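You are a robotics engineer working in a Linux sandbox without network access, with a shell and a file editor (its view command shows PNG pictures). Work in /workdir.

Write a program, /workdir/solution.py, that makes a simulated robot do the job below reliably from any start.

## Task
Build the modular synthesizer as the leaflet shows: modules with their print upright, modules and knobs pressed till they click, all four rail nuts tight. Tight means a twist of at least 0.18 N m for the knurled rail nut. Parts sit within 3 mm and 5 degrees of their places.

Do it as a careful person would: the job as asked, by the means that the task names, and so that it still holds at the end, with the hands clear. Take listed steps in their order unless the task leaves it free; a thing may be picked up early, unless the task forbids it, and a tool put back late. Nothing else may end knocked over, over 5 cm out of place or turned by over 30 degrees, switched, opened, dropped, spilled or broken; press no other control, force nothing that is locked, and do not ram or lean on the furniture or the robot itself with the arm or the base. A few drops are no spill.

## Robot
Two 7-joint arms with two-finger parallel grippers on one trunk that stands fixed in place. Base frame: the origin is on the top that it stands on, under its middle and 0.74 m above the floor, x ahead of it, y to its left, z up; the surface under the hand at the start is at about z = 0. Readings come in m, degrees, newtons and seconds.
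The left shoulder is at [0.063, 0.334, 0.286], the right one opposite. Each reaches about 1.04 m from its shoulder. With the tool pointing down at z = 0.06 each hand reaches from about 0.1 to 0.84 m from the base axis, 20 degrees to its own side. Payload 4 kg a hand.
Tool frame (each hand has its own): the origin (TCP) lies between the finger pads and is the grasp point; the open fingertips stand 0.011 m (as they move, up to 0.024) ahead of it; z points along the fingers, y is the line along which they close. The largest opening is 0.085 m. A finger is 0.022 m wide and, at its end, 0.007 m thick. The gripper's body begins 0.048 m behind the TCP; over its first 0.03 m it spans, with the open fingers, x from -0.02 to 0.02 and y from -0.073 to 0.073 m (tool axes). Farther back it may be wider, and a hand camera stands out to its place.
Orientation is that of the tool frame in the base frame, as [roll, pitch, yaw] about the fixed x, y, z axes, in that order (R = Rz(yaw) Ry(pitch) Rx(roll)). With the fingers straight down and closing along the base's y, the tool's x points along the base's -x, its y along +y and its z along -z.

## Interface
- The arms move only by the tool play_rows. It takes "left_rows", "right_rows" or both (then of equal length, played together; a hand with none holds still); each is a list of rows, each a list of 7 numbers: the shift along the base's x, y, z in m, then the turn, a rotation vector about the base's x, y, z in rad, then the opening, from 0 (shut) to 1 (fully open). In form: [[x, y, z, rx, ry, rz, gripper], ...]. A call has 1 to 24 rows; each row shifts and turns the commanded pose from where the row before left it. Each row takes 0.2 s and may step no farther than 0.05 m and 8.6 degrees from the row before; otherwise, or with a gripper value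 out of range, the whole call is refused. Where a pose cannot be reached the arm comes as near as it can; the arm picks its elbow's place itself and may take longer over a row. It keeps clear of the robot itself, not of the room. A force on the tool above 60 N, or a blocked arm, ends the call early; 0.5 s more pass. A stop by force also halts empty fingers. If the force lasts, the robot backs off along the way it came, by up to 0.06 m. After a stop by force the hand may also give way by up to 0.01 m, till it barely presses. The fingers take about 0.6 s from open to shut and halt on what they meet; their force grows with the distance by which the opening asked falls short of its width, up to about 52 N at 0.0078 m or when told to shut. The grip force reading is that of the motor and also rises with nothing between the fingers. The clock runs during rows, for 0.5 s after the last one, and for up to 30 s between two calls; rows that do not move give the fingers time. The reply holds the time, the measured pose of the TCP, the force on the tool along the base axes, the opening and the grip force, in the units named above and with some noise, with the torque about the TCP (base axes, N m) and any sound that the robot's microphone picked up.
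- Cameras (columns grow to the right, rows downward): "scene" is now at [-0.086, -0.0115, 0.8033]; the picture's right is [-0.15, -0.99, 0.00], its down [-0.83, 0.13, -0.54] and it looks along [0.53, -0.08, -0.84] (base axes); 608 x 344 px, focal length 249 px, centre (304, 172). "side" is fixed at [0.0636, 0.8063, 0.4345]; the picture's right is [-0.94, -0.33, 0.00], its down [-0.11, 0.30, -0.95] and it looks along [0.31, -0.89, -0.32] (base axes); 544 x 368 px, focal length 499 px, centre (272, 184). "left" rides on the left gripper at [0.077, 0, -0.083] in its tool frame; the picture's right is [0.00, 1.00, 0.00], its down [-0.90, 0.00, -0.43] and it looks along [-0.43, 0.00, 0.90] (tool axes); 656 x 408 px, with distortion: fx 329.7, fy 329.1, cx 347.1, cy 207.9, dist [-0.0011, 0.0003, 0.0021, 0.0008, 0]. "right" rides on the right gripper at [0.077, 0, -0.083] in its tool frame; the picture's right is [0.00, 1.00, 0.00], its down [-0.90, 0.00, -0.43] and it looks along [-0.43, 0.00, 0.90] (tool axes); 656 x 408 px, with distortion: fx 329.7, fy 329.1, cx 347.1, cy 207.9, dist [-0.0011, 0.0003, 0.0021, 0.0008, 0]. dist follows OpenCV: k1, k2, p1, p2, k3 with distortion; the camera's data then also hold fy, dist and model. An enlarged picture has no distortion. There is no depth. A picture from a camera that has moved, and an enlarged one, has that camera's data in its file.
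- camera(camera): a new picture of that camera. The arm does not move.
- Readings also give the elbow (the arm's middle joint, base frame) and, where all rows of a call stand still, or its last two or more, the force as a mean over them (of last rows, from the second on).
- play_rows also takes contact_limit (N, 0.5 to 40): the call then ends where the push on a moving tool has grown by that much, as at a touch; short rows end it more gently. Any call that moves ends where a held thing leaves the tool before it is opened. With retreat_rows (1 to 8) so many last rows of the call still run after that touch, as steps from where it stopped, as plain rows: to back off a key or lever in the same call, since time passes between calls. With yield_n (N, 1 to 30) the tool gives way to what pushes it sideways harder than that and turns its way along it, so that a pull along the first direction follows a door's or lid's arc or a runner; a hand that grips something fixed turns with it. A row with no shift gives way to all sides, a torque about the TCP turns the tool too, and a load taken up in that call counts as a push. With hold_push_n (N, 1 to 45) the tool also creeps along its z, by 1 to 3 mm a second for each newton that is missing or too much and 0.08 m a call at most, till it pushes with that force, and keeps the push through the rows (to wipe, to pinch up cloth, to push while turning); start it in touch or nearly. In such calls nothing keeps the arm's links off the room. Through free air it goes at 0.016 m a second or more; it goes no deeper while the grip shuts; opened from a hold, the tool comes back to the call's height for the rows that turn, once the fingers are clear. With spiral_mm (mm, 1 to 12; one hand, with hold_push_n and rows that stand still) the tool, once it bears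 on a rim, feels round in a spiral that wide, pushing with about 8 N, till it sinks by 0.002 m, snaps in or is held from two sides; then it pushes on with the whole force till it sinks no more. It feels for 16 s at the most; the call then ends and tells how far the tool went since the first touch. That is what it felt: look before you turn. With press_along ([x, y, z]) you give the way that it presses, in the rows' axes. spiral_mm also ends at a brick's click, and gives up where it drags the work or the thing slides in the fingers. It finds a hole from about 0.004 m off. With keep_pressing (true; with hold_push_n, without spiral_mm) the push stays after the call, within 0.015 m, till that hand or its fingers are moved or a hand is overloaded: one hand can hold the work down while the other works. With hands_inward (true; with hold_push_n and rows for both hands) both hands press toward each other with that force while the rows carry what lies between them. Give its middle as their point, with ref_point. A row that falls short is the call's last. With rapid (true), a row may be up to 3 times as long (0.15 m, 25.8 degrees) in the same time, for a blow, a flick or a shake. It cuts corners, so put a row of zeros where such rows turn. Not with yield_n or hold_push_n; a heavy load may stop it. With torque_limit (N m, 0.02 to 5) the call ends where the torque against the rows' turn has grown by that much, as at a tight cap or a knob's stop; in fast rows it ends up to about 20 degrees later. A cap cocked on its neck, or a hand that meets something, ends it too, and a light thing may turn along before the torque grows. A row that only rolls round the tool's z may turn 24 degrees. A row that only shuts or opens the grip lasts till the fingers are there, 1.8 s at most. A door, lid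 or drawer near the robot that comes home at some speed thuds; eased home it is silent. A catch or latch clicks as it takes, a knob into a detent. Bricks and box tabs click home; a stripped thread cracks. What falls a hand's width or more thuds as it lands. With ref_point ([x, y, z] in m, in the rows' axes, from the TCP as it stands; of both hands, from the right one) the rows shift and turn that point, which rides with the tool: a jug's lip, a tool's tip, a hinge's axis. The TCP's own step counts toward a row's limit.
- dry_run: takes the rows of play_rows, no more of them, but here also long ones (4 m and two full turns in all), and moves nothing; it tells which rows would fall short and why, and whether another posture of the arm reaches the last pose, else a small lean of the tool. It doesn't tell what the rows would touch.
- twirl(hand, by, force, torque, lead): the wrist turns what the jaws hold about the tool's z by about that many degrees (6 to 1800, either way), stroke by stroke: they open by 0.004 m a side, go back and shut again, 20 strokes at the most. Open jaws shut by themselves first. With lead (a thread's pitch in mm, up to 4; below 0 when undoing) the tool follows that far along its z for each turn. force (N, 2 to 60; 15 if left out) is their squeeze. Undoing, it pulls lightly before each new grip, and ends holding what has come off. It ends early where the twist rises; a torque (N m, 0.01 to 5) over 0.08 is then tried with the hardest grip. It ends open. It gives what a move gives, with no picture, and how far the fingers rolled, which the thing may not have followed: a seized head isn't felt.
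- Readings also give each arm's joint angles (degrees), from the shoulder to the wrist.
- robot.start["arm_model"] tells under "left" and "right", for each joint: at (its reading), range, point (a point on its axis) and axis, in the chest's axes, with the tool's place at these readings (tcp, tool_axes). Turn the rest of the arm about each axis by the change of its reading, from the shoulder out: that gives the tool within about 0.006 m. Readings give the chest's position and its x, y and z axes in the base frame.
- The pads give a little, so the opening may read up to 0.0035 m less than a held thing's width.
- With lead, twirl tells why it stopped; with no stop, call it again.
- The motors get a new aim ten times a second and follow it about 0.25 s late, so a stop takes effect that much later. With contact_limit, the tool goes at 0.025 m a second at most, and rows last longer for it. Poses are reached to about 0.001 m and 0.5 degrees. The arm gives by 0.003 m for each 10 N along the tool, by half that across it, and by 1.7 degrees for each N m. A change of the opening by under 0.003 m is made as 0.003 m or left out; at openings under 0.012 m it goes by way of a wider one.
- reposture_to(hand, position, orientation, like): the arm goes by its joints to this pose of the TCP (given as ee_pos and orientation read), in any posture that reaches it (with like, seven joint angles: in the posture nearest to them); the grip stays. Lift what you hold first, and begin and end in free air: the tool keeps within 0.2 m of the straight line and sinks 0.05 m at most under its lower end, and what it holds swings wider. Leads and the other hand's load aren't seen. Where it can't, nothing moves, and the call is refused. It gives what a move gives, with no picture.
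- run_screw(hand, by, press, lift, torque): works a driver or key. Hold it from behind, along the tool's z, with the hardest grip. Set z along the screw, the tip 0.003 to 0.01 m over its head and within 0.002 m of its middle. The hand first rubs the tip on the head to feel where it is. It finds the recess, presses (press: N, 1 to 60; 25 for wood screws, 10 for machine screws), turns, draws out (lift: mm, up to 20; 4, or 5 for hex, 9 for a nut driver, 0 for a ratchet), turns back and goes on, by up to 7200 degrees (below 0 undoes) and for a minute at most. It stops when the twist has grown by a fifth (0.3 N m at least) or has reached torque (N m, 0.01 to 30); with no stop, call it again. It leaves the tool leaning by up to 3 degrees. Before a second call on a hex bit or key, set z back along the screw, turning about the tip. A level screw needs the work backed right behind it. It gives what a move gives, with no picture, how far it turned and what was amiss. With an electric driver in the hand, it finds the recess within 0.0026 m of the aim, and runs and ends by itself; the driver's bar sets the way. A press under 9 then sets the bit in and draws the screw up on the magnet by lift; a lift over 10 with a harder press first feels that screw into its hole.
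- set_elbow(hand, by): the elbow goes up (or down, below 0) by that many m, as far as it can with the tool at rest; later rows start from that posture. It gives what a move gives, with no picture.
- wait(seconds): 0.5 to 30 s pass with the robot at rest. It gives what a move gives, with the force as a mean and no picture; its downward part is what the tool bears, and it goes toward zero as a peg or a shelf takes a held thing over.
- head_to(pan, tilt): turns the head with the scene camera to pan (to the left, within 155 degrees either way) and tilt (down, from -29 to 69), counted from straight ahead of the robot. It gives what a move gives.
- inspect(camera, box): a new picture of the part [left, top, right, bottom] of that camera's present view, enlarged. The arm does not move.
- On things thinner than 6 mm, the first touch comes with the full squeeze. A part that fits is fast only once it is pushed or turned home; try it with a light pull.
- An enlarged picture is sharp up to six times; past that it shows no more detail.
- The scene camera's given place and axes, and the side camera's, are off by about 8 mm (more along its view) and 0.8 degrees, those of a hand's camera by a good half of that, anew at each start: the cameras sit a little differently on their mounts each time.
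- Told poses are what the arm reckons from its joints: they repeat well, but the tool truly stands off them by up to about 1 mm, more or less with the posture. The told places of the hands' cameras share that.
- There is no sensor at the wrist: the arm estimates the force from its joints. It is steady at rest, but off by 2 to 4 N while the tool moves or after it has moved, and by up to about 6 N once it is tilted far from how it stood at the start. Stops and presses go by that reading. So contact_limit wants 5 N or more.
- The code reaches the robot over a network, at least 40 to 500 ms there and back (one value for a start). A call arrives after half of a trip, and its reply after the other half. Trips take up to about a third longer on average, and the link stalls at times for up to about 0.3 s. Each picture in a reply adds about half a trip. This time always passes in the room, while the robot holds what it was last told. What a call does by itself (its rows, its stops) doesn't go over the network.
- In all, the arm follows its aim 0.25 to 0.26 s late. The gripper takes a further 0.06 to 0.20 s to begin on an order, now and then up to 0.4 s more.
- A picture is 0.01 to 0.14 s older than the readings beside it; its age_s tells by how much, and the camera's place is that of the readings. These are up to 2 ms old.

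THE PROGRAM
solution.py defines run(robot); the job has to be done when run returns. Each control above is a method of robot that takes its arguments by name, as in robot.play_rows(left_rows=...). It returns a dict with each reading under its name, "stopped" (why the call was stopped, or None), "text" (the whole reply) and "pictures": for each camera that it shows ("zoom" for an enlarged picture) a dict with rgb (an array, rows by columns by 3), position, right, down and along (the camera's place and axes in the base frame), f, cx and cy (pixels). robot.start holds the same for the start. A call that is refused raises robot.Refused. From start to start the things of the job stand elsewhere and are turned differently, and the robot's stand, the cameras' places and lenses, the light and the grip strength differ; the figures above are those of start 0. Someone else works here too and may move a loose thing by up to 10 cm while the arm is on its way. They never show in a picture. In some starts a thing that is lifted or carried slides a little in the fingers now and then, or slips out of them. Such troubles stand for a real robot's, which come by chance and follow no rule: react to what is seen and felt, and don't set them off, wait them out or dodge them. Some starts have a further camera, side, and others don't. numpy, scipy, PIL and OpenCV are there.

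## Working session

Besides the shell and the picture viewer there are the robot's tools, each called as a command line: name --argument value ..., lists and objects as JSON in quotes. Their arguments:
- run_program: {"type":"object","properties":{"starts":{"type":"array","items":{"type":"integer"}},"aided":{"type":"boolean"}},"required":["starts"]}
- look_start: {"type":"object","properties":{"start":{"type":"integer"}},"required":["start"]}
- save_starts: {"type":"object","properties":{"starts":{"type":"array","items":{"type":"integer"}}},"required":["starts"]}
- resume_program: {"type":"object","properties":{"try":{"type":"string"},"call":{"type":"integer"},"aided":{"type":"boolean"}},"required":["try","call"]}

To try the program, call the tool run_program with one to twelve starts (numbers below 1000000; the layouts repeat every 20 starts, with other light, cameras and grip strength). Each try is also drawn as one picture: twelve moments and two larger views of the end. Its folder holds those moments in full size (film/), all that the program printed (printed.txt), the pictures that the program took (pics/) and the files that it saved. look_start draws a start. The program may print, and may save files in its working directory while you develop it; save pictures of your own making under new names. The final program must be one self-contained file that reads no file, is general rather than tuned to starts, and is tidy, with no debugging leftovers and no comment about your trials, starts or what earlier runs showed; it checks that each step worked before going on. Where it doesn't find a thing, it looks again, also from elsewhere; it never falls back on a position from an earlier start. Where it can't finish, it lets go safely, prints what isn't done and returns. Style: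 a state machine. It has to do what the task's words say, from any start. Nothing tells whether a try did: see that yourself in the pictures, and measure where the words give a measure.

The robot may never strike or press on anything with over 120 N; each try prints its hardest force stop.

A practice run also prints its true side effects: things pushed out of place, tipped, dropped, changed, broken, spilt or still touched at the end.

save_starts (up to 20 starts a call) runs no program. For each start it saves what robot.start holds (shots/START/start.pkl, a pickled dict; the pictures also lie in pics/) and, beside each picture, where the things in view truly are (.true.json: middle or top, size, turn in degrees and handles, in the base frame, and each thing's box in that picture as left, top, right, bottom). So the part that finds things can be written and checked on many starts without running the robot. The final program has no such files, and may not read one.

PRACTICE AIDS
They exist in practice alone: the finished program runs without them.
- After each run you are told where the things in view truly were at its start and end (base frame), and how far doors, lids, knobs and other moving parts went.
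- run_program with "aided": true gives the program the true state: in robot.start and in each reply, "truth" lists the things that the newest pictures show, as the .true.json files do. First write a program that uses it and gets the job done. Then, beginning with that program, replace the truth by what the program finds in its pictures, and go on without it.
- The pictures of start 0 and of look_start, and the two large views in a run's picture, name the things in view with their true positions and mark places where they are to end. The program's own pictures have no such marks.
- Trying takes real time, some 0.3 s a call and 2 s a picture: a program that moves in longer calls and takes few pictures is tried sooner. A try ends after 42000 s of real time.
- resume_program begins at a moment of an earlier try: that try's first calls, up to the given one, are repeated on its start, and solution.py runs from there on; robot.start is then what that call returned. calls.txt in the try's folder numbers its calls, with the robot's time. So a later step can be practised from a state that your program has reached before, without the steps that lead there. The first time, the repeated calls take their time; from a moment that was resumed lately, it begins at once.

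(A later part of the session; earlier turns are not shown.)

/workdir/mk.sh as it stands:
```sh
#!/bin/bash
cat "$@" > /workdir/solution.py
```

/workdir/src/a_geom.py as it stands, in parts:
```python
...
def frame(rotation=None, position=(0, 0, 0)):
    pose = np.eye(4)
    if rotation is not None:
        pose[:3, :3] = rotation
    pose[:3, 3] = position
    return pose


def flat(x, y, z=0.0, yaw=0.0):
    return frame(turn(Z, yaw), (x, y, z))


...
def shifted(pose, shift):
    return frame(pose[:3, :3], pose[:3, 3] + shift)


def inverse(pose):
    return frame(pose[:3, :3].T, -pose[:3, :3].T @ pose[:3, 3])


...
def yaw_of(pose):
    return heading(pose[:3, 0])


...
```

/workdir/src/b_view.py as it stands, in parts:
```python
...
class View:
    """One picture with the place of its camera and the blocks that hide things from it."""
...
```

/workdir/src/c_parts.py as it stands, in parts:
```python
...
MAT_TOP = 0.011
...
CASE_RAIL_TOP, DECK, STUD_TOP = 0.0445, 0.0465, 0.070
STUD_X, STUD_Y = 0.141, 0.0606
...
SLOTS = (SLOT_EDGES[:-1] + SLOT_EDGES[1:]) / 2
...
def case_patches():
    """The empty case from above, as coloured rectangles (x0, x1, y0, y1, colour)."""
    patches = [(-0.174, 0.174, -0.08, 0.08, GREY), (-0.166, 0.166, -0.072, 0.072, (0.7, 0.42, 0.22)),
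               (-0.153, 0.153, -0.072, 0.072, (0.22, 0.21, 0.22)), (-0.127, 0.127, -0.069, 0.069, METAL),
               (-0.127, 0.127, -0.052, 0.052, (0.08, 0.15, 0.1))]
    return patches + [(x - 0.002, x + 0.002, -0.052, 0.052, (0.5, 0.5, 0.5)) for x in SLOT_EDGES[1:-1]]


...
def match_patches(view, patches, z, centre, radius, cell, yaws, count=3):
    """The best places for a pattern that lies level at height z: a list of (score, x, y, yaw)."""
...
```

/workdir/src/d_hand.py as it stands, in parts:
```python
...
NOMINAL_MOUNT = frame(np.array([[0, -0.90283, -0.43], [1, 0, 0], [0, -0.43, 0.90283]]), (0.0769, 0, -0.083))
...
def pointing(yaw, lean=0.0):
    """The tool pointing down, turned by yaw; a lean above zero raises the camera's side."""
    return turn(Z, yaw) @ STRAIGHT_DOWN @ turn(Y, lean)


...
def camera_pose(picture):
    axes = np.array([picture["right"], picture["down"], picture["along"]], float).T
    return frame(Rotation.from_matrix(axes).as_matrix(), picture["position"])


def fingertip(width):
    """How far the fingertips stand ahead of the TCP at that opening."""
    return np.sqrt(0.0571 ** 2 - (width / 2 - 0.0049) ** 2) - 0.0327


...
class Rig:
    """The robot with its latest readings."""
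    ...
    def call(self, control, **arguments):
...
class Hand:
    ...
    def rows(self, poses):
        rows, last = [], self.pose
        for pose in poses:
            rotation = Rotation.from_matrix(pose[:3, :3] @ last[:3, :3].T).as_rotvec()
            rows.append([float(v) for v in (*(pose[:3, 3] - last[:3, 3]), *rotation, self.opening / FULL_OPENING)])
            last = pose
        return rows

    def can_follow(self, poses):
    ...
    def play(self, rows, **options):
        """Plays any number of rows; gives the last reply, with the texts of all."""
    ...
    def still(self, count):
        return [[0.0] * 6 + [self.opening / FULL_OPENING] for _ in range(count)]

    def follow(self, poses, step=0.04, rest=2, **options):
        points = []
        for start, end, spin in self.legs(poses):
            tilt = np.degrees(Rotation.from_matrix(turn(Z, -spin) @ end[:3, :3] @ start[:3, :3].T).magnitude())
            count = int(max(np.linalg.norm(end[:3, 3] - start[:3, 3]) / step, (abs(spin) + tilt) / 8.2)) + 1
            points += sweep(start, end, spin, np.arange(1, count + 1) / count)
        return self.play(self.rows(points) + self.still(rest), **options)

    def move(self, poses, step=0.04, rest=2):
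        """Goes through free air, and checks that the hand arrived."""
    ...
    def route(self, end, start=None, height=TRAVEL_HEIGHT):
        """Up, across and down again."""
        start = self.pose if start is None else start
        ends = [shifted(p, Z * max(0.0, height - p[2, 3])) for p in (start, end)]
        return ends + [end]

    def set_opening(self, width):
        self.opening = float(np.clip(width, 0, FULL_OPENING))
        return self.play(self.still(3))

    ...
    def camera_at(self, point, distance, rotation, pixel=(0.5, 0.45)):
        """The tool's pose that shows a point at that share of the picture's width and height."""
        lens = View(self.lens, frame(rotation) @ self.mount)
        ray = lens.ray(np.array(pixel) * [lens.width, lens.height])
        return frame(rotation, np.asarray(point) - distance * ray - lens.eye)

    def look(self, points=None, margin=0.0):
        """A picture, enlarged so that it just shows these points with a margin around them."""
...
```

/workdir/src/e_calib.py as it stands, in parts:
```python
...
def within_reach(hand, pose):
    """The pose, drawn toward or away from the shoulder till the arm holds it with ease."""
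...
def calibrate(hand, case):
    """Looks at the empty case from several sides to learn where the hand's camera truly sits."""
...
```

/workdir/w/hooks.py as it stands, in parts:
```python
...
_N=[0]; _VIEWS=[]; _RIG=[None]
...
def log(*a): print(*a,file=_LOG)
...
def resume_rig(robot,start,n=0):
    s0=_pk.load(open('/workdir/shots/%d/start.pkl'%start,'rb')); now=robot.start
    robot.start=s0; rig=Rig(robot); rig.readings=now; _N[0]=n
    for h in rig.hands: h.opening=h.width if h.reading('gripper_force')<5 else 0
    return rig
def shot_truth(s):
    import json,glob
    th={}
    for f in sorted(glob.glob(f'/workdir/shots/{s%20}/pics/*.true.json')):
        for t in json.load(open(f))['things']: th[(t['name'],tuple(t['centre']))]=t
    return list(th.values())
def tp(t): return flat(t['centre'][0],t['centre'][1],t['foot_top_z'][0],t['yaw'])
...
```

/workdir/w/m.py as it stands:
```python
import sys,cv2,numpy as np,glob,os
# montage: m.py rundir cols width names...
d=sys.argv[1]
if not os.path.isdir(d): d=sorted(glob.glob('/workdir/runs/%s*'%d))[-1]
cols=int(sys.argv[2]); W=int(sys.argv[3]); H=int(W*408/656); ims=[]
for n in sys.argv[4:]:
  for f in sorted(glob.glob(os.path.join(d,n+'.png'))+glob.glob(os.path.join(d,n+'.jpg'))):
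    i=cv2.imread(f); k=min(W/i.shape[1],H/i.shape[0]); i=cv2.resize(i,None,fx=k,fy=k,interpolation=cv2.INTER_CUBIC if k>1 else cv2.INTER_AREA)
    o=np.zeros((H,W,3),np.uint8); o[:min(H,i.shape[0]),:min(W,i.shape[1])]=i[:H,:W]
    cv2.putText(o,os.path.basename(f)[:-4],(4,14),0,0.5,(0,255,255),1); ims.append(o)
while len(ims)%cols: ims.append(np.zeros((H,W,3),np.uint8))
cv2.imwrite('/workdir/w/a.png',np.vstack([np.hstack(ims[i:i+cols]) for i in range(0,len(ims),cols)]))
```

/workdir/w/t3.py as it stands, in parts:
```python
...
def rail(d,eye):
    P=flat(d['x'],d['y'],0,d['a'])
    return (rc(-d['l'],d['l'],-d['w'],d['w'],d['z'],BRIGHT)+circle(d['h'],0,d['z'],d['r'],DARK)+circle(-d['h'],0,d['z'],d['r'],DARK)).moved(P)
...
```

```bash
cd /workdir; cat runs/010_start0/log.txt | grep -v "^left_\|^chest\|^head\|^right_" | cut -c1-380; python3 w/m.py 010 4 400 'v0*'
```

```text
   [174 t479.9] r twirl0 {'by': 540, 'lead': 1.0, 'torque': 0.25} p[289.6 -291.4 97.4] o[-179.6, 1.0, 159.2] F[0.2, -0.7, -1.2] T[0.08, 0.0, 0.07] w0.0381 g0.0 the twist at the wrist rose to the torque asked for ['fingers rolled: 11.0', 'strokes: 2', 'stopped: the twist at the wrist rose to the torque asked for']
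clock: 479.9
fingers rolled: 11.0
strokes: 2
stopped: the twist at the wrist rose to the torque asked for
   [176 t481.7] r play_4 {} p[289.7 -291.9 147.6] o[-179.6, 1.0, 159.2] F[-0.5, -0.9, -1.1] T[0.23, -0.06, 0.06] w0.0381 g0.1  []
   [177 t486.4] r play_20 {} p[331.4 -591.0 70.2] o[180.0, 0.1, -90.2] F[-0.5, 0.4, 0.7] T[-0.09, 0.05, 0.03] w0.0352 g0.2  []
   [178 t488.5] r play_7 {} p[331.5 -590.9 40.6] o[-180.0, 0.0, -89.7] F[0.0, -0.6, 0.3] T[0.07, -0.01, 0.03] w0.0352 g0.0  []
   [180 t490.5] r play_3 {} p[331.9 -591.0 40.3] o[-180.0, 0.0, -89.7] F[0.2, -0.7, 0.3] T[0.09, 0.16, -0.02] w0.0195 g51.8  []
   [182 t494.7] r play_16 {} p[386.2 -254.6 116.7] o[180.0, -0.1, -90.1] F[-0.9, -0.5, -0.1] T[0.12, -0.08, -0.08] w0.0195 g51.3  []
   [183 t496.2] r play_4 {} p[385.8 -254.1 108.4] o[180.0, -0.1, -90.1] F[0.2, -0.5, 0.4] T[0.09, 0.02, -0.04] w0.0195 g51.7  []
   [185 t498.9] r play_10 {'contact_limit': 5} p[386.2 -254.2 89.5] o[180.0, -0.1, -90.1] F[-0.2, -0.6, 1.2] T[0.22, 0.13, 0.08] w0.0195 g51.9 stopped in row 9 (right hand): the force on the tool changed by as much as was asked; the commanded pose now lies on the row's line, as far along as the tool got ["stopped in row 9 (right hand): the force on the tool changed by as much a
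   [187 t500.9] r play_5 {'hold_push_n': 5} p[386.2 -254.2 89.4] o[-179.9, -0.1, -90.1] F[-0.6, -0.8, 3.4] T[0.23, 0.1, 0.09] w0.0195 g51.4  []
   [188 t502.6] r play_5 {'hold_push_n': 10} p[386.2 -254.2 89.3] o[-179.9, 0.0, -90.2] F[-2.3, -1.3, 11.4] T[0.2, 0.15, 0.06] w0.0195 g51.9  []
   [189 t504.3] r play_5 {'hold_push_n': 15} p[386.2 -254.2 89.2] o[-179.9, 0.0, -90.2] F[-2.8, -1.5, 14.2] T[0.2, 0.17, 0.07] w0.0195 g52.0  []
   [190 t506.0] r play_5 {'hold_push_n': 20} p[386.2 -254.2 89.1] o[-179.9, 0.0, -90.2] F[-4.1, -1.9, 19.5] T[0.18, 0.19, 0.08] w0.0195 g51.7  []
   [191 t507.7] r play_5 {'hold_push_n': 30} p[385.9 -254.2 87.9] o[180.0, 0.0, -90.2] F[-6.3, -2.3, 30.1] T[0.13, 0.26, 0.07] w0.0195 g52.3  ['heard: snap']
   [192 t509.1] r play_4 {'hold_push_n': 3} p[385.9 -254.1 88.0] o[180.0, -0.1, -90.1] F[-0.6, -1.1, 3.1] T[0.22, 0.12, 0.05] w0.0195 g52.1  []
   [194 t510.9] r play_3 {} p[385.9 -254.2 87.3] o[179.9, -0.1, -90.1] F[-2.0, 0.3, -1.5] T[0.22, 0.13, 0.06] w0.0285 g0.0  []
   [195 t512.4] r play_4 {} p[386.1 -254.8 147.4] o[-179.9, -0.1, -90.2] F[0.1, 0.1, -0.9] T[0.11, 0.2, -0.05] w0.0285 g0.1  []
   [198 t516.1] r play_12 {} p[398.1 -458.1 69.5] o[180.0, 0.0, -90.1] F[0.6, -0.7, 0.2] T[0.14, 0.14, 0.14] w0.0365 g0.0  []
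   [199 t518.0] r play_6 {} p[398.4 -457.5 40.4] o[180.0, 0.1, -90.1] F[0.0, -0.9, -0.7] T[0.11, 0.04, 0.06] w0.0365 g0.0  []
   [201 t520.0] r play_3 {} p[398.5 -457.5 40.5] o[180.0, 0.1, -89.6] F[0.2, -1.3, -0.1] T[0.18, 0.01, 0.07] w0.0192 g52.2  []
   [203 t523.9] r play_14 {} p[386.6 -206.7 116.7] o[-180.0, 0.0, -90.2] F[-0.8, -0.6, 0.3] T[0.12, -0.05, 0.07] w0.0192 g51.9  []
   [204 t525.3] r play_4 {} p[387.2 -205.6 108.2] o[180.0, 0.0, -90.1] F[-0.3, -0.5, 0.8] T[0.06, 0.06, 0.04] w0.0192 g52.0  []
   [206 t527.5] r play_10 {'contact_limit': 5} p[387.7 -205.5 99.2] o[-180.0, 0.0, -90.2] F[0.4, 0.9, 0.9] T[-0.08, 0.06, -0.04] w0.0189 g51.9 stopped in row 5 (right hand): the force on the tool changed by as much as was asked; the commanded pose now lies on the row's line, as far along as the tool got ["stopped in row 5 (right hand): the force on the tool changed by as much a
   [208 t529.5] r play_5 {'hold_push_n': 5} p[387.6 -205.5 99.2] o[-180.0, 0.1, -90.2] F[-0.9, 0.3, 5.7] T[-0.07, 0.11, -0.04] w0.0189 g51.8  []
   [209 t531.2] r play_5 {'hold_push_n': 10} p[387.6 -205.5 99.2] o[-180.0, 0.1, -90.2] F[-1.5, 0.1, 8.5] T[-0.08, 0.13, -0.04] w0.0189 g52.1  []
   [210 t532.9] r play_5 {'hold_push_n': 15} p[387.8 -205.5 99.2] o[179.9, 0.1, -90.2] F[-3.2, -0.4, 16.3] T[-0.11, 0.21, -0.04] w0.0189 g51.5  []
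   [211 t534.5] r play_5 {'hold_push_n': 20} p[387.9 -205.4 99.2] o[179.9, 0.1, -90.2] F[-3.6, -0.5, 18.8] T[-0.11, 0.23, -0.05] w0.0189 g51.5  []
   [212 t536.2] r play_5 {'hold_push_n': 30} p[388.1 -204.2 98.2] o[-180.0, 0.4, -90.1] F[-4.0, -0.1, 25.9] T[0.05, 0.34, 0.01] w0.0189 g51.6  []
   [213 t537.9] r play_5 {'hold_push_n': 40} p[388.0 -203.5 95.0] o[179.9, 0.5, -90.1] F[-7.2, -0.5, 38.8] T[0.17, 0.35, -0.12] w0.0189 g51.8  []
   [214 t539.4] r play_4 {'hold_push_n': 3} p[387.8 -204.0 94.9] o[180.0, 0.2, -90.1] F[-0.4, 0.9, 2.7] T[0.32, 0.06, -0.08] w0.0189 g51.9  []
   [216 t541.2] r play_3 {} p[387.5 -205.3 94.0] o[180.0, 0.2, -90.1] F[0.0, -1.3, -0.7] T[0.31, 0.07, -0.02] w0.0285 g0.0  []
   [217 t542.7] r play_4 {} p[386.7 -206.1 146.8] o[-179.9, -0.1, -89.6] F[-1.2, -0.1, 0.0] T[0.03, -0.13, -0.02] w0.0285 g0.1  []
```

View /workdir/w/a.png

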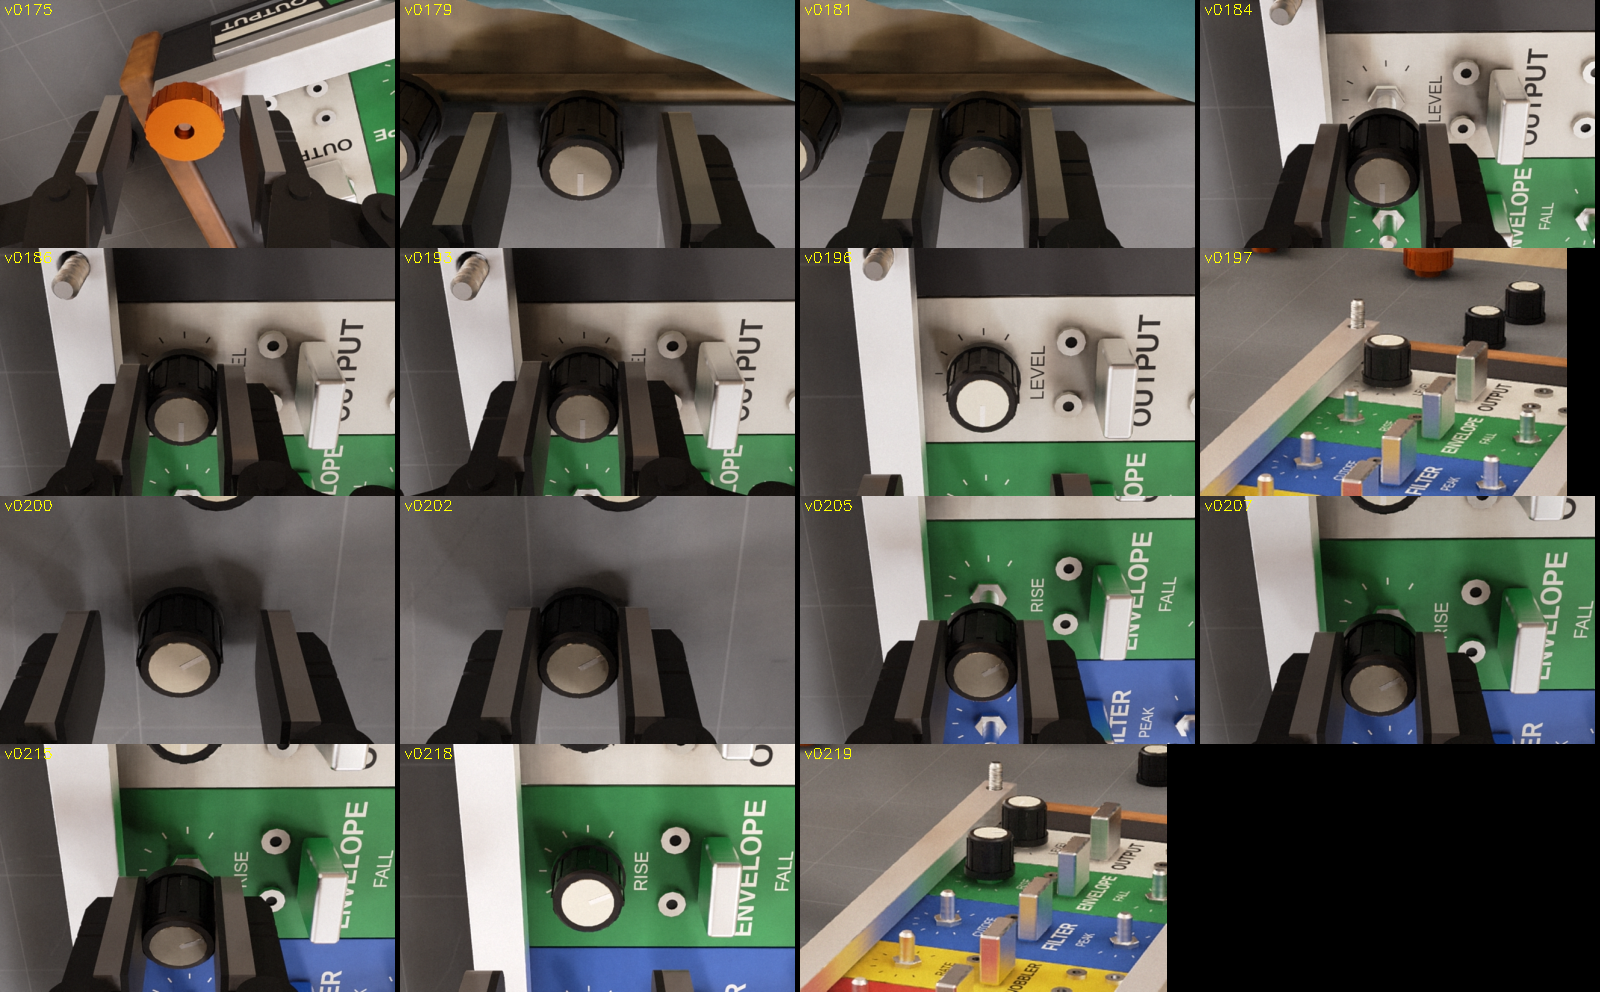

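```bash
cd /workdir
cat > w/p6.py <<'EOF'
VERBOSE=True
def run(robot):
    rig=resume_rig(robot,0,175); T=shot_truth(0)
    get=lambda n:[t for t in T if n in t['name']]
    case=tp(get('case')[0]); h=rig.right; goal=case@flat(STUD_X,-STUD_Y,STUD_TOP)
    h.set_opening(0)
    for k in range(10):
        h.play([[0,0,0,0,0,-np.radians(2),0]]+h.still(2))
    h.play([[0,0,0,0,0,np.radians(1),0]]+h.still(2))
    h.set_opening(0.038)
    for t in (.25,.4,.6,.8,1.1):
        r=rig.call('twirl',hand='right',by=60,lead=1.0,torque=t); h.look(goal[:3,3],.03)
    h.follow([shifted(h.pose,Z*0.05)])
    for i,(kn,err) in enumerate(zip(get('knob')[1:4],((0,0.002),(.003,0),(-.001,-.001)))):
        n=tp(kn); goal=case@flat(SLOTS[4-i]+err[0],0.036+err[1],DECK)
        def grasp(m): return frame(pointing(180),m[:3,3]+Z*(0.004+fingertip(.02)))
        if i==2: n=flat(.336,-.352,.011)
        g=grasp(n); p=grasp(goal); h.opening=0.03
        if i==0: g=frame(pointing(90),g[:3,3])
        h.move(h.route(shifted(g,Z*0.03))); h.move([g],.01,3)
        h.set_opening(0); h.look(n[:3,3],.03)
        h.move(h.route(shifted(p,Z*0.03))); h.move([shifted(p,Z*0.018)],.01,3); h.look(goal[:3,3]+Z*.015,.035)
        h.follow([shifted(p,-Z*0.002)],step=0.003,contact_limit=5)
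        r=h.play(h.still(5),hold_push_n=9,spiral_mm=4); h.look(goal[:3,3],.035)
        for f in (25,35,45):
            r=h.play(h.still(5),hold_push_n=f)
            if 'heard' in r['text']: break
        h.play(h.still(4),hold_push_n=3); h.look(goal[:3,3],.035)
        h.set_opening(0.026); h.follow([shifted(p,Z*0.06)],step=0.03)
    n=tp(get('nut')[1]); goal=case@flat(STUD_X+.002,STUD_Y+.001,STUD_TOP)
    def grasp(m): return frame(pointing(180),m[:3,3]+Z*(0.003+fingertip(.026)))
    g=grasp(n); p=grasp(goal); h.opening=0.042
    h.move(h.route(shifted(g,Z*0.03))); h.move([g],.01,3)
    h.set_opening(0); h.look(n[:3,3],.04)
    h.move(h.route(shifted(p,Z*0.012))); h.move([shifted(p,Z*0.005)],.01,3); h.look(goal[:3,3],.04)
    h.follow([shifted(p,-Z*0.012)],step=0.003,contact_limit=5); h.look(goal[:3,3],.04)
    r=h.play(h.still(5),hold_push_n=6,spiral_mm=4); h.look(goal[:3,3],.04)
    for k in range(3):
        r=rig.call('twirl',hand='right',by=1800,lead=1.0,torque=0.4); h.look(goal[:3,3],.04)
        if r['stopped']: break
EOF
./mk.sh src/[a-z]_*.py w/hooks.py w/p6.py
```

```text
(no output)
```

resume_program --try "010_start0" --call 175

```text
start 0: the program ran to its end; ended at 857 s after 86 calls; force stops 0; side effects: none; picture: runs/011_start0/film.png
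truly, at the start (base frame, m): module case middle [0.35, -0.15, 0.046], turned -90.0 degrees; clamp rail middle [0.475, -0.15, 0.017], turned -91.0 degrees; clamp rail middle [0.525, -0.15, 0.017], turned -89.0 degrees; oscillator module middle [0.507, 0.086, 0.035], turned -24.0 degrees; wobbler module middle [0.342, 0.27, 0.035], turned 24.0 degrees; filter module middle [0.482, 0.277, 0.035], turned -138.0 degrees; envelope module middle [0.485, -0.385, 0.035], turned -90.0 degrees; output module middle [0.32, 0.085, 0.035], turned -90.0 degrees; knurled rail nut middle [0.439, -0.452, 0.019], turned -172.0 degrees; knurled rail nut middle [0.457, -0.563, 0.019], turned -95.0 degrees; knurled rail nut middle [0.585, -0.505, 0.019], turned 157.0 degrees; knurled rail nut middle [0.552, -0.576, 0.019], turned 161.0 degrees; module knob middle [0.22, -0.375, 0.009], turned -24.0 degrees; module knob middle [0.332, -0.591, 0.02], turned -1.0 degrees; module knob middle [0.398, -0.458, 0.02], turned 122.0 degrees; module knob middle [0.22, -0.537, 0.009], turned -175.0 degrees
truly, at the end (base frame, m): module case middle [0.349, -0.151, 0.046], turned -90.0 degrees; clamp rail middle [0.289, -0.151, 0.063], turned -90.0 degrees; clamp rail middle [0.409, -0.152, 0.063], turned -90.0 degrees; oscillator module middle [0.349, -0.055, 0.053], turned -90.0 degrees; wobbler module middle [0.349, -0.105, 0.053], turned -90.0 degrees; filter module middle [0.349, -0.154, 0.053], turned -90.0 degrees; envelope module middle [0.348, -0.207, 0.053], turned -90.0 degrees; output module middle [0.348, -0.255, 0.053], turned -90.0 degrees; knurled rail nut middle [0.287, -0.292, 0.076], turned 151.0 degrees; knurled rail nut middle [0.408, -0.292, 0.076], turned -120.0 degrees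; knurled rail nut middle [0.585, -0.505, 0.019], turned 157.0 degrees; knurled rail nut middle [0.552, -0.576, 0.019], turned 161.0 degrees; module knob middle [0.22, -0.375, 0.009], turned -24.0 degrees; module knob middle [0.384, -0.255, 0.068], turned 88.0 degrees; module knob middle [0.384, -0.207, 0.068], turned 121.0 degrees; module knob middle [0.22, -0.537, 0.009], turned -175.0 degrees
```

```bash
cd /workdir; cat runs/011_start0/log.txt | sed -e 's/stopped in row.*/STOP/' | cut -c1-420; python3 w/m.py 011 5 320 'v0*'
```

```text
   [176 t481.9] r play_3 {} p[289.6 -291.5 97.4] o[-179.6, 1.0, 159.2] F[0.0, -1.2, -0.6] T[0.19, 0.09, -0.09] w0.0253 g51.5  []
   [177 t483.2] r play_3 {} p[289.6 -291.5 97.4] o[-179.7, 1.0, 157.7] F[-0.4, -0.8, 0.2] T[0.18, 0.04, 0.22] w0.0253 g51.9  []
   [178 t484.5] r play_3 {} p[289.5 -291.6 97.4] o[-179.7, 1.0, 155.8] F[-0.3, -2.5, 0.1] T[0.34, 0.05, 0.25] w0.0253 g51.6  []
   [179 t485.8] r play_3 {} p[289.5 -291.6 97.4] o[-179.8, 0.9, 153.6] F[-0.4, -2.3, 0.1] T[0.29, 0.04, 0.25] w0.0253 g51.7  []
   [180 t487.1] r play_3 {} p[289.4 -291.6 97.4] o[-179.8, 0.9, 151.9] F[-0.9, -1.6, -0.5] T[0.09, 0.01, 0.29] w0.0253 g51.9  []
   [181 t488.3] r play_3 {} p[289.4 -291.7 97.4] o[-179.9, 1.0, 149.6] F[-0.6, -0.7, -0.3] T[-0.09, -0.06, 0.38] w0.0253 g52.1  []
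   [182 t489.6] r play_3 {} p[289.3 -291.7 97.4] o[-179.9, 1.0, 148.0] F[-0.3, 0.2, -0.1] T[-0.27, 0.17, 0.13] w0.0253 g51.4  []
   [183 t490.9] r play_3 {} p[289.2 -291.7 97.4] o[-179.9, 1.0, 145.8] F[-2.1, -1.1, 5.8] T[0.13, -0.04, 0.16] w0.0253 g52.0  []
   [184 t492.2] r play_3 {} p[289.1 -291.7 97.4] o[-179.9, 1.0, 144.0] F[-0.8, -0.9, 0.1] T[-0.01, 0.12, 0.18] w0.0253 g51.7  []
   [185 t493.5] r play_3 {} p[288.8 -291.6 97.7] o[-179.9, 1.0, 141.9] F[-1.6, -1.5, 0.4] T[0.17, -0.19, 0.2] w0.0253 g51.7  []
   [186 t494.8] r play_3 {} p[288.9 -291.7 97.7] o[-179.9, 0.9, 139.8] F[-3.1, -1.4, 0.0] T[0.11, -0.15, 0.38] w0.0256 g51.8  []
   [187 t496.1] r play_3 {} p[288.9 -291.7 97.7] o[-179.8, 0.9, 140.1] F[0.7, -1.2, 0.1] T[0.07, 0.13, 0.05] w0.0256 g51.2  []
   [188 t497.6] r play_3 {} p[288.9 -291.7 97.6] o[-179.8, 0.9, 140.2] F[0.4, -1.0, 0.2] T[0.07, -0.03, -0.02] w0.0381 g0.1  []
   [189 t509.2] r twirl0 {'by': 60, 'lead': 1.0, 'torque': 0.25} p[289.5 -292.5 97.7] o[-179.8, 1.0, 138.3] F[-1.9, -0.4, 0.5] T[0.2, -0.2, -0.02] w0.0381 g0.0 the twist at the wrist rose to the torque asked for ['fingers rolled: 0.0', 'strokes: 2', 'stopped: the twist at the wrist rose to the torque asked for']
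   [191 t521.3] r twirl0 {'by': 60, 'lead': 1.0, 'torque': 0.4} p[289.4 -292.8 97.7] o[-179.8, 1.0, 137.4] F[-0.1, -1.5, 0.1] T[0.18, 0.09, -0.05] w0.0381 g0.0 the twist at the wrist rose to the torque asked for ['fingers rolled: 1.0', 'strokes: 2', 'stopped: the twist at the wrist rose to the torque asked for']
   [193 t543.6] r twirl0 {'by': 60, 'lead': 1.0, 'torque': 0.6} p[289.1 -293.4 97.8] o[-179.6, 1.1, 135.9] F[-0.4, -1.1, 0.1] T[0.16, -0.09, 0.09] w0.0381 g0.0  ['fingers rolled: 60.0', 'strokes: 3']
   [195 t558.8] r twirl0 {'by': 60, 'lead': 1.0, 'torque': 0.8} p[289.2 -293.6 97.8] o[-179.6, 1.2, 137.3] F[-0.2, -1.2, -0.1] T[0.2, -0.04, 0.07] w0.0381 g0.0  ['fingers rolled: 60.0', 'strokes: 2']
   [197 t573.1] r twirl0 {'by': 60, 'lead': 1.0, 'torque': 1.1} p[289.6 -292.0 97.9] o[179.8, 1.2, 138.5] F[0.5, -0.8, -0.7] T[0.19, 0.2, -0.09] w0.0381 g0.1  ['fingers rolled: 60.0', 'strokes: 2']
   [199 t574.9] r play_4 {} p[289.7 -292.5 148.4] o[179.8, 1.2, 138.5] F[-0.1, -0.6, -0.2] T[0.19, -0.11, -0.04] w0.0381 g0.1  []
   [200 t580.2] r play_23 {} p[332.0 -591.5 68.8] o[-179.8, 0.2, -89.9] F[-0.2, -1.1, 0.1] T[0.24, 0.03, 0.17] w0.0301 g0.2  []
   [201 t582.1] r play_6 {} p[331.9 -591.1 39.5] o[-179.9, -0.3, -89.9] F[-0.6, -0.9, 0.6] T[0.2, -0.02, 0.05] w0.0301 g0.2  []
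   [202 t583.6] r play_3 {} p[331.9 -591.1 39.5] o[-179.9, -0.3, -89.9] F[-0.5, -0.9, 0.6] T[0.19, -0.02, 0.03] w0.0195 g51.7  []
   [204 t588.6] r play_20 {} p[388.7 -254.1 114.9] o[-179.9, 0.0, -0.2] F[-0.7, -0.5, 0.7] T[0.12, -0.05, 0.01] w0.0195 g51.8  []
   [205 t590.2] r play_5 {} p[388.3 -253.5 104.0] o[-179.9, 0.0, -0.2] F[-0.3, -0.1, 0.3] T[0.05, -0.04, 0.02] w0.0195 g51.5  []
   [207 t592.0] r play_9 {'contact_limit': 5} p[388.7 -253.8 98.6] o[180.0, 0.0, -0.2] F[-0.6, -0.8, 1.0] T[0.12, -0.14, 0.06] w0.0195 g51.8 STOP
   [208 t600.4] r play_5 {'hold_push_n': 9, 'spiral_mm': 4} p[383.4 -255.0 88.9] o[179.6, 0.2, -0.1] F[-0.1, -1.3, 2.4] T[0.21, -0.02, 0.03] w0.0195 g52.0 STOP
   [210 t602.4] r play_5 {'hold_push_n': 25} p[384.1 -255.2 87.2] o[179.8, 0.2, -0.2] F[-4.9, -2.3, 23.5] T[0.19, 0.25, 0.04] w0.0195 g51.3  ['heard: snap']
   [211 t603.8] r play_4 {'hold_push_n': 3} p[384.0 -255.2 87.3] o[180.0, 0.2, -0.2] F[-1.0, -1.4, 3.5] T[0.34, 0.08, 0.04] w0.0195 g51.5  []
   [213 t605.6] r play_3 {} p[384.1 -255.1 86.8] o[179.7, 0.2, -0.1] F[-0.7, 0.7, -1.0] T[-0.05, -0.05, 0.11] w0.0264 g0.1  []
   [214 t607.1] r play_4 {} p[387.9 -254.2 145.6] o[179.8, -0.1, -0.1] F[-0.1, -1.6, -0.4] T[0.25, -0.01, -0.05] w0.0264 g0.0  []
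   [215 t610.2] r play_12 {} p[397.8 -458.0 68.8] o[-179.7, 0.1, 0.1] F[0.4, -1.7, 0.0] T[0.35, 0.16, 0.08] w0.0304 g0.0  []
   [216 t612.1] r play_6 {} p[398.5 -457.7 39.6] o[179.8, 0.2, 0.0] F[-1.0, -1.0, 0.8] T[0.12, -0.08, 0.14] w0.0304 g0.0  []
   [217 t613.8] r play_3 {} p[398.5 -457.8 39.7] o[179.8, 0.2, 0.0] F[-1.0, -1.0, 0.8] T[0.12, -0.07, 0.15] w0.0192 g51.8  []
   [219 t617.8] r play_15 {} p[385.3 -209.0 115.5] o[-179.8, 0.0, 0.0] F[-0.5, -0.9, -0.9] T[0.14, -0.06, 0.0] w0.0192 g51.8  []
   [220 t619.5] r play_5 {} p[386.7 -208.5 103.9] o[-179.8, 0.0, 0.0] F[-1.5, -1.0, 0.7] T[0.27, -0.27, 0.08] w0.0192 g51.6  []
   [222 t621.2] r play_9 {'contact_limit': 5} p[386.3 -208.2 98.9] o[-179.8, 0.0, 0.0] F[-1.1, -1.3, 0.5] T[0.16, -0.11, 0.03] w0.0192 g51.6 STOP
   [223 t628.3] r play_5 {'hold_push_n': 9, 'spiral_mm': 4} p[384.3 -206.7 89.3] o[179.3, -0.3, 0.1] F[0.6, -1.8, 1.3] T[0.2, 0.08, 0.15] w0.0189 g51.9 STOP
   [225 t630.3] r play_5 {'hold_push_n': 25} p[385.1 -206.7 87.9] o[179.5, -0.4, 0.0] F[-5.3, -3.8, 25.1] T[0.14, 0.17, 0.08] w0.0189 g51.7  ['heard: snap']
   [226 t631.8] r play_4 {'hold_push_n': 3} p[385.1 -206.6 88.0] o[179.5, -0.4, 0.0] F[-0.4, -1.6, 2.5] T[0.22, 0.02, 0.07] w0.0189 g51.8  []
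   [228 t633.8] r play_3 {} p[384.9 -206.7 87.0] o[179.5, -0.4, 0.0] F[-0.5, -0.5, 0.2] T[0.1, -0.03, 0.09] w0.0259 g0.2  []
   [229 t635.3] r play_4 {} p[385.7 -209.1 145.9] o[179.9, -0.1, 0.1] F[-0.6, -0.5, -1.5] T[0.04, -0.02, -0.12] w0.0259 g0.0  []
   [230 t638.0] r play_10 {} p[335.4 -351.6 69.2] o[179.9, 0.0, 0.1] F[-1.3, 0.0, 1.1] T[0.16, -0.14, -0.04] w0.0301 g0.1  []
   [231 t640.1] r play_7 {} p[336.6 -351.8 39.9] o[-179.8, -0.1, 0.0] F[-0.4, 0.0, 3.9] T[0.19, -0.24, 0.05] w0.0301 g0.3  []
   [232 t641.8] r play_3 {} p[336.6 -352.0 38.9] o[-179.9, 0.0, 0.0] F[-1.1, -1.3, 1.0] T[0.24, -0.15, 0.03] w0.0195 g52.0  []
   [234 t645.6] r play_14 {} p[385.2 -151.7 115.9] o[-179.9, 0.1, -0.1] F[-0.4, -0.3, -0.5] T[0.07, -0.03, -0.07] w0.0195 g51.8  []
   [235 t647.3] r play_5 {} p[384.8 -151.5 103.9] o[-179.9, 0.1, 0.0] F[-0.1, -1.0, 0.6] T[0.23, 0.01, -0.07] w0.0195 g51.8  []
   [237 t649.0] r play_9 {'contact_limit': 5} p[384.8 -151.4 98.1] o[-179.9, 0.1, 0.0] F[0.1, -2.5, 1.7] T[0.48, 0.08, 0.06] w0.0195 g52.1 STOP
   [238 t653.8] r play_5 {'hold_push_n': 9, 'spiral_mm': 4} p[384.5 -153.7 88.6] o[179.8, -0.1, 0.1] F[0.2, -1.7, 1.1] T[0.11, -0.06, 0.05] w0.0195 g51.6 STOP
   [240 t655.8] r play_5 {'hold_push_n': 25} p[385.1 -153.5 86.9] o[179.9, -0.1, 0.1] F[-4.9, -3.2, 22.0] T[-0.13, 0.07, 0.05] w0.0195 g51.5  ['heard: snap']
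   [241 t657.3] r play_4 {'hold_push_n': 3} p[385.1 -153.5 86.9] o[179.9, -0.1, 0.1] F[-1.1, -0.8, 2.8] T[-0.06, -0.11, 0.06] w0.0195 g51.7  []
   [243 t659.1] r play_3 {} p[385.2 -153.3 85.9] o[179.9, -0.1, 0.1] F[-1.1, -0.4, 0.5] T[-0.03, -0.13, 0.07] w0.0264 g0.1  []
   [244 t660.6] r play_4 {} p[384.9 -151.8 146.1] o[179.8, -0.1, 0.1] F[-0.6, -1.3, -0.3] T[0.39, -0.03, -0.06] w0.0264 g0.1  []
   [245 t664.7] r play_17 {} p[457.6 -562.9 67.4] o[-179.8, 0.1, -0.2] F[-0.5, -0.8, 0.7] T[0.21, -0.03, -0.02] w0.0424 g0.0  []
   [246 t666.6] r play_6 {} p[456.7 -562.8 38.0] o[-179.8, 0.1, -0.2] F[-1.1, 0.4, 1.1] T[0.04, -0.14, 0.04] w0.0424 g0.1  []
   [247 t668.3] r play_3 {} p[456.8 -562.8 38.0] o[-179.8, 0.1, 0.3] F[-1.4, -0.4, 0.6] T[0.09, -0.2, -0.02] w0.0259 g51.8  []
   [249 t672.3] r play_15 {} p[411.2 -293.8 120.1] o[179.9, 0.0, -0.2] F[-0.5, -0.5, 0.4] T[0.13, -0.11, 0.02] w0.0259 g52.2  []
   [250 t673.8] r play_4 {} p[411.5 -292.8 112.7] o[179.9, 0.0, -0.2] F[-0.3, -1.0, 0.7] T[0.19, 0.0, 0.08] w0.0259 g51.0  []
   [252 t675.6] r play_8 {'contact_limit': 5} p[411.7 -293.0 107.4] o[179.9, 0.0, -0.2] F[-0.1, -1.2, 2.2] T[0.27, -0.04, 0.05] w0.0259 g51.8 STOP
   [254 t681.7] r play_5 {'hold_push_n': 6, 'spiral_mm': 4} p[408.3 -292.2 101.3] o[179.8, -0.1, 0.2] F[-1.5, -0.4, 0.7] T[0.13, -0.31, 0.0] w0.0256 g51.6 STOP
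   [256 t744.9] r twirl0 {'by': 1800, 'lead': 1.0, 'torque': 0.4} p[409.0 -292.7 98.2] o[179.9, -0.4, 140.1] F[-1.3, -1.4, -0.6] T[0.24, -0.22, -0.02] w0.0381 g0.0  ['fingers rolled: 940.0', 'strokes: 6']
   [258 t816.9] r twirl0 {'by': 1800, 'lead': 1.0, 'torque': 0.4} p[408.3 -292.4 94.9] o[179.3, -0.3, 139.7] F[-1.3, -1.1, -0.1] T[0.34, -0.27, -0.06] w0.0381 g0.0  ['fingers rolled: 900.0', 'strokes: 6']
   [260 t856.2] r twirl0 {'by': 1800, 'lead': 1.0, 'torque': 0.4} p[408.5 -292.7 93.5] o[-180.0, 0.7, -134.6] F[-0.9, -0.8, 0.7] T[0.19, -0.15, -0.05] w0.0376 g0.1 the twist at the wrist rose to the torque asked for ['fingers rolled: 321.0', 'strokes: 4', 'stopped: the twist at the wrist rose to the torque asked for']
```

View /workdir/w/a.png

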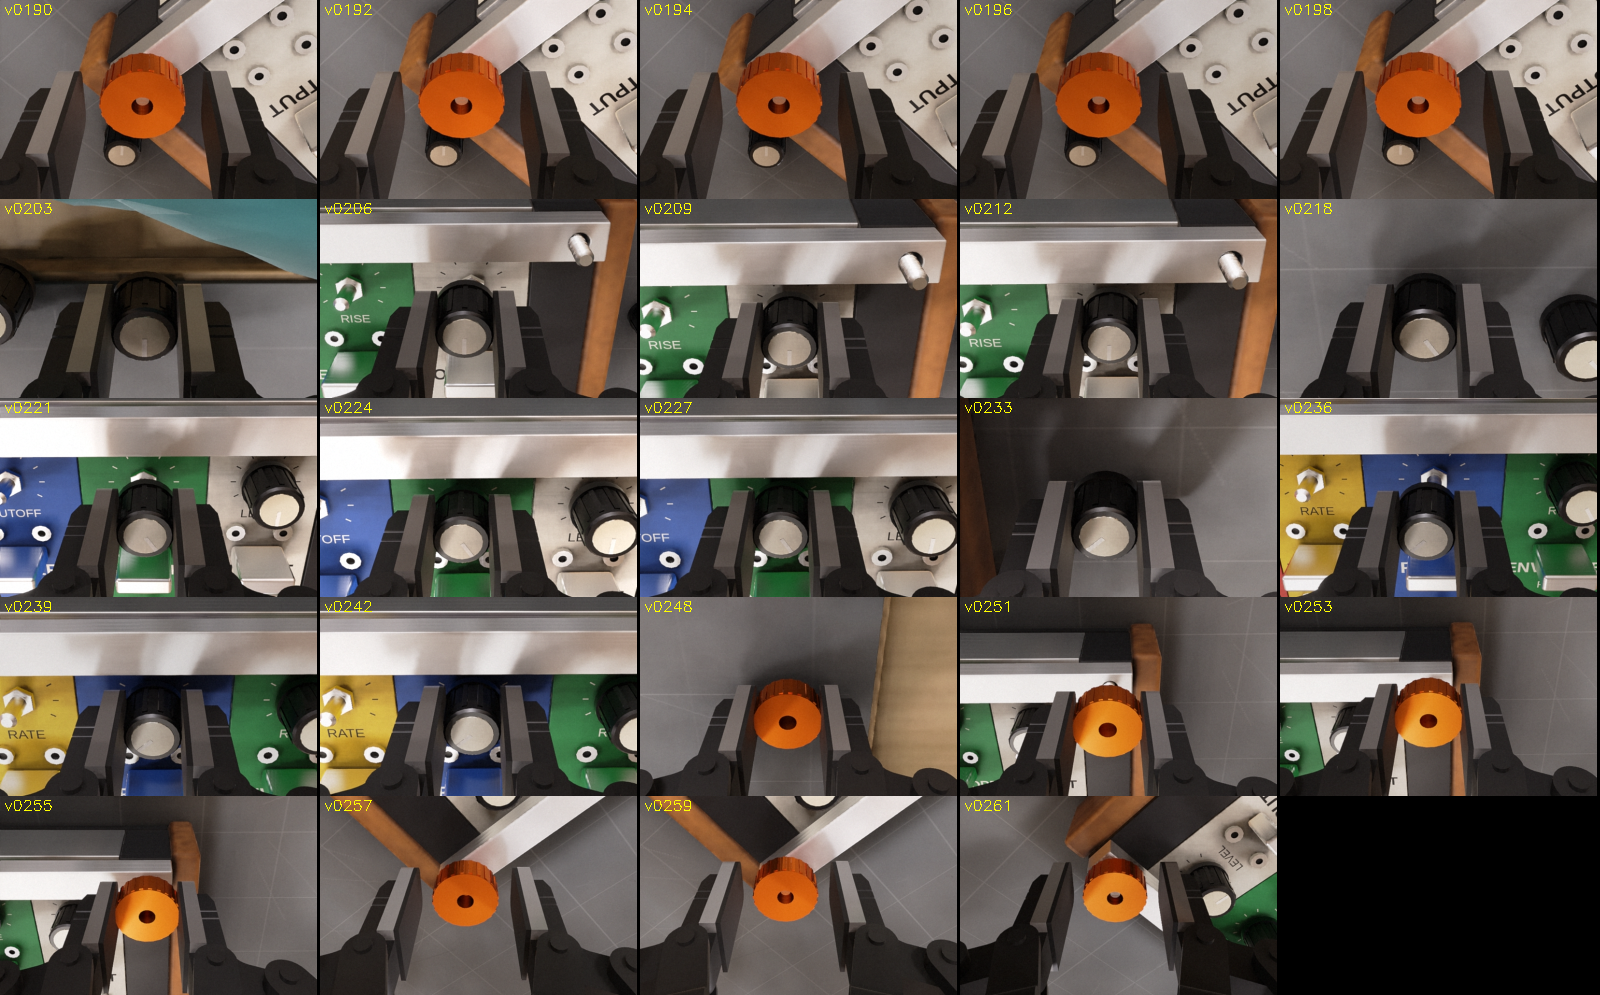

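```bash
cd /workdir
cat > w/e3.py <<'EOF'
def park(h): h.move(h.route(frame(pointing(180+40*h.side),(0.30,0.52*h.side,0.28))))
def survey(h,P,yaw,lean,dist,zoom=()):
    pose=within_reach(h,h.camera_at(P,dist,pointing(yaw,lean),(0.53,0.38)))
    way=h.route(pose)
    if not h.can_follow(way): log('no survey',P,yaw); return
    h.move(way,rest=3); h.look()
    for q,m in zoom: h.look(q,m)
def closeup(h,P,yaw,lean,dist,m):
    pose=within_reach(h,h.camera_at(P,dist,pointing(yaw,lean),(0.53,0.42)))
    way=h.route(pose,height=0.1)
    if not h.can_follow(way): log('no closeup',P,yaw); return
    h.move(way,rest=3); h.look(P,m); log('closeup',_N[0],list(P))
def run(robot):
    rig=Rig(robot); p=robot.start['pictures']['scene']; v=View(p,camera_pose(p))
    _,x,y,yaw=match_patches(v,case_patches(),.055,(.4,0),.55,.006,range(0,180,5),1)[0]
    case=flat(x,y,MAT_TOP,yaw); out={}
    park(rig.left)
    for h in (rig.right,rig.left):
        case=calibrate(h,case); out[h.name]=(case,h.mount)
        d=inverse(NOMINAL_MOUNT)@h.mount
        log(h.name,'case',np.round(case[:3,3]*1000,2),round(yaw_of(case),2),'mount',np.round(d[:3,3]*1000,2),np.round(Rotation.from_matrix(d[:3,:3]).as_rotvec(degrees=True),2))
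        c=case[:3,3]
        if h is rig.right: survey(h,c+[0.15,0,0],180,0,0.42)
        for dx in(-0.07,0.17): survey(h,c+[dx,0.33*h.side,0],180,22,0.36)
        seen=set()
        for t in robot.start['truth']:
            if (t['centre'][1]-c[1])*h.side>0.1 and 'case' not in t['name']:
                small=t['size'][1]<.05
                key=t['name'] if small else 'm'
                if t['tilt']>3 or key not in seen:
                    if t['tilt']<=3: seen.add(key)
                    for yaw in ((100,260) if t['tilt']>3 else (100,)): closeup(h,t['centre'],yaw,0,0.17 if small else .22,0.035 if small else .075)
        park(h)
    _pk.dump(out,open('cal.pkl','wb'))
EOF
./mk.sh src/[a-z]_*.py w/hooks.py w/e3.py
```

```text
(no output)
```

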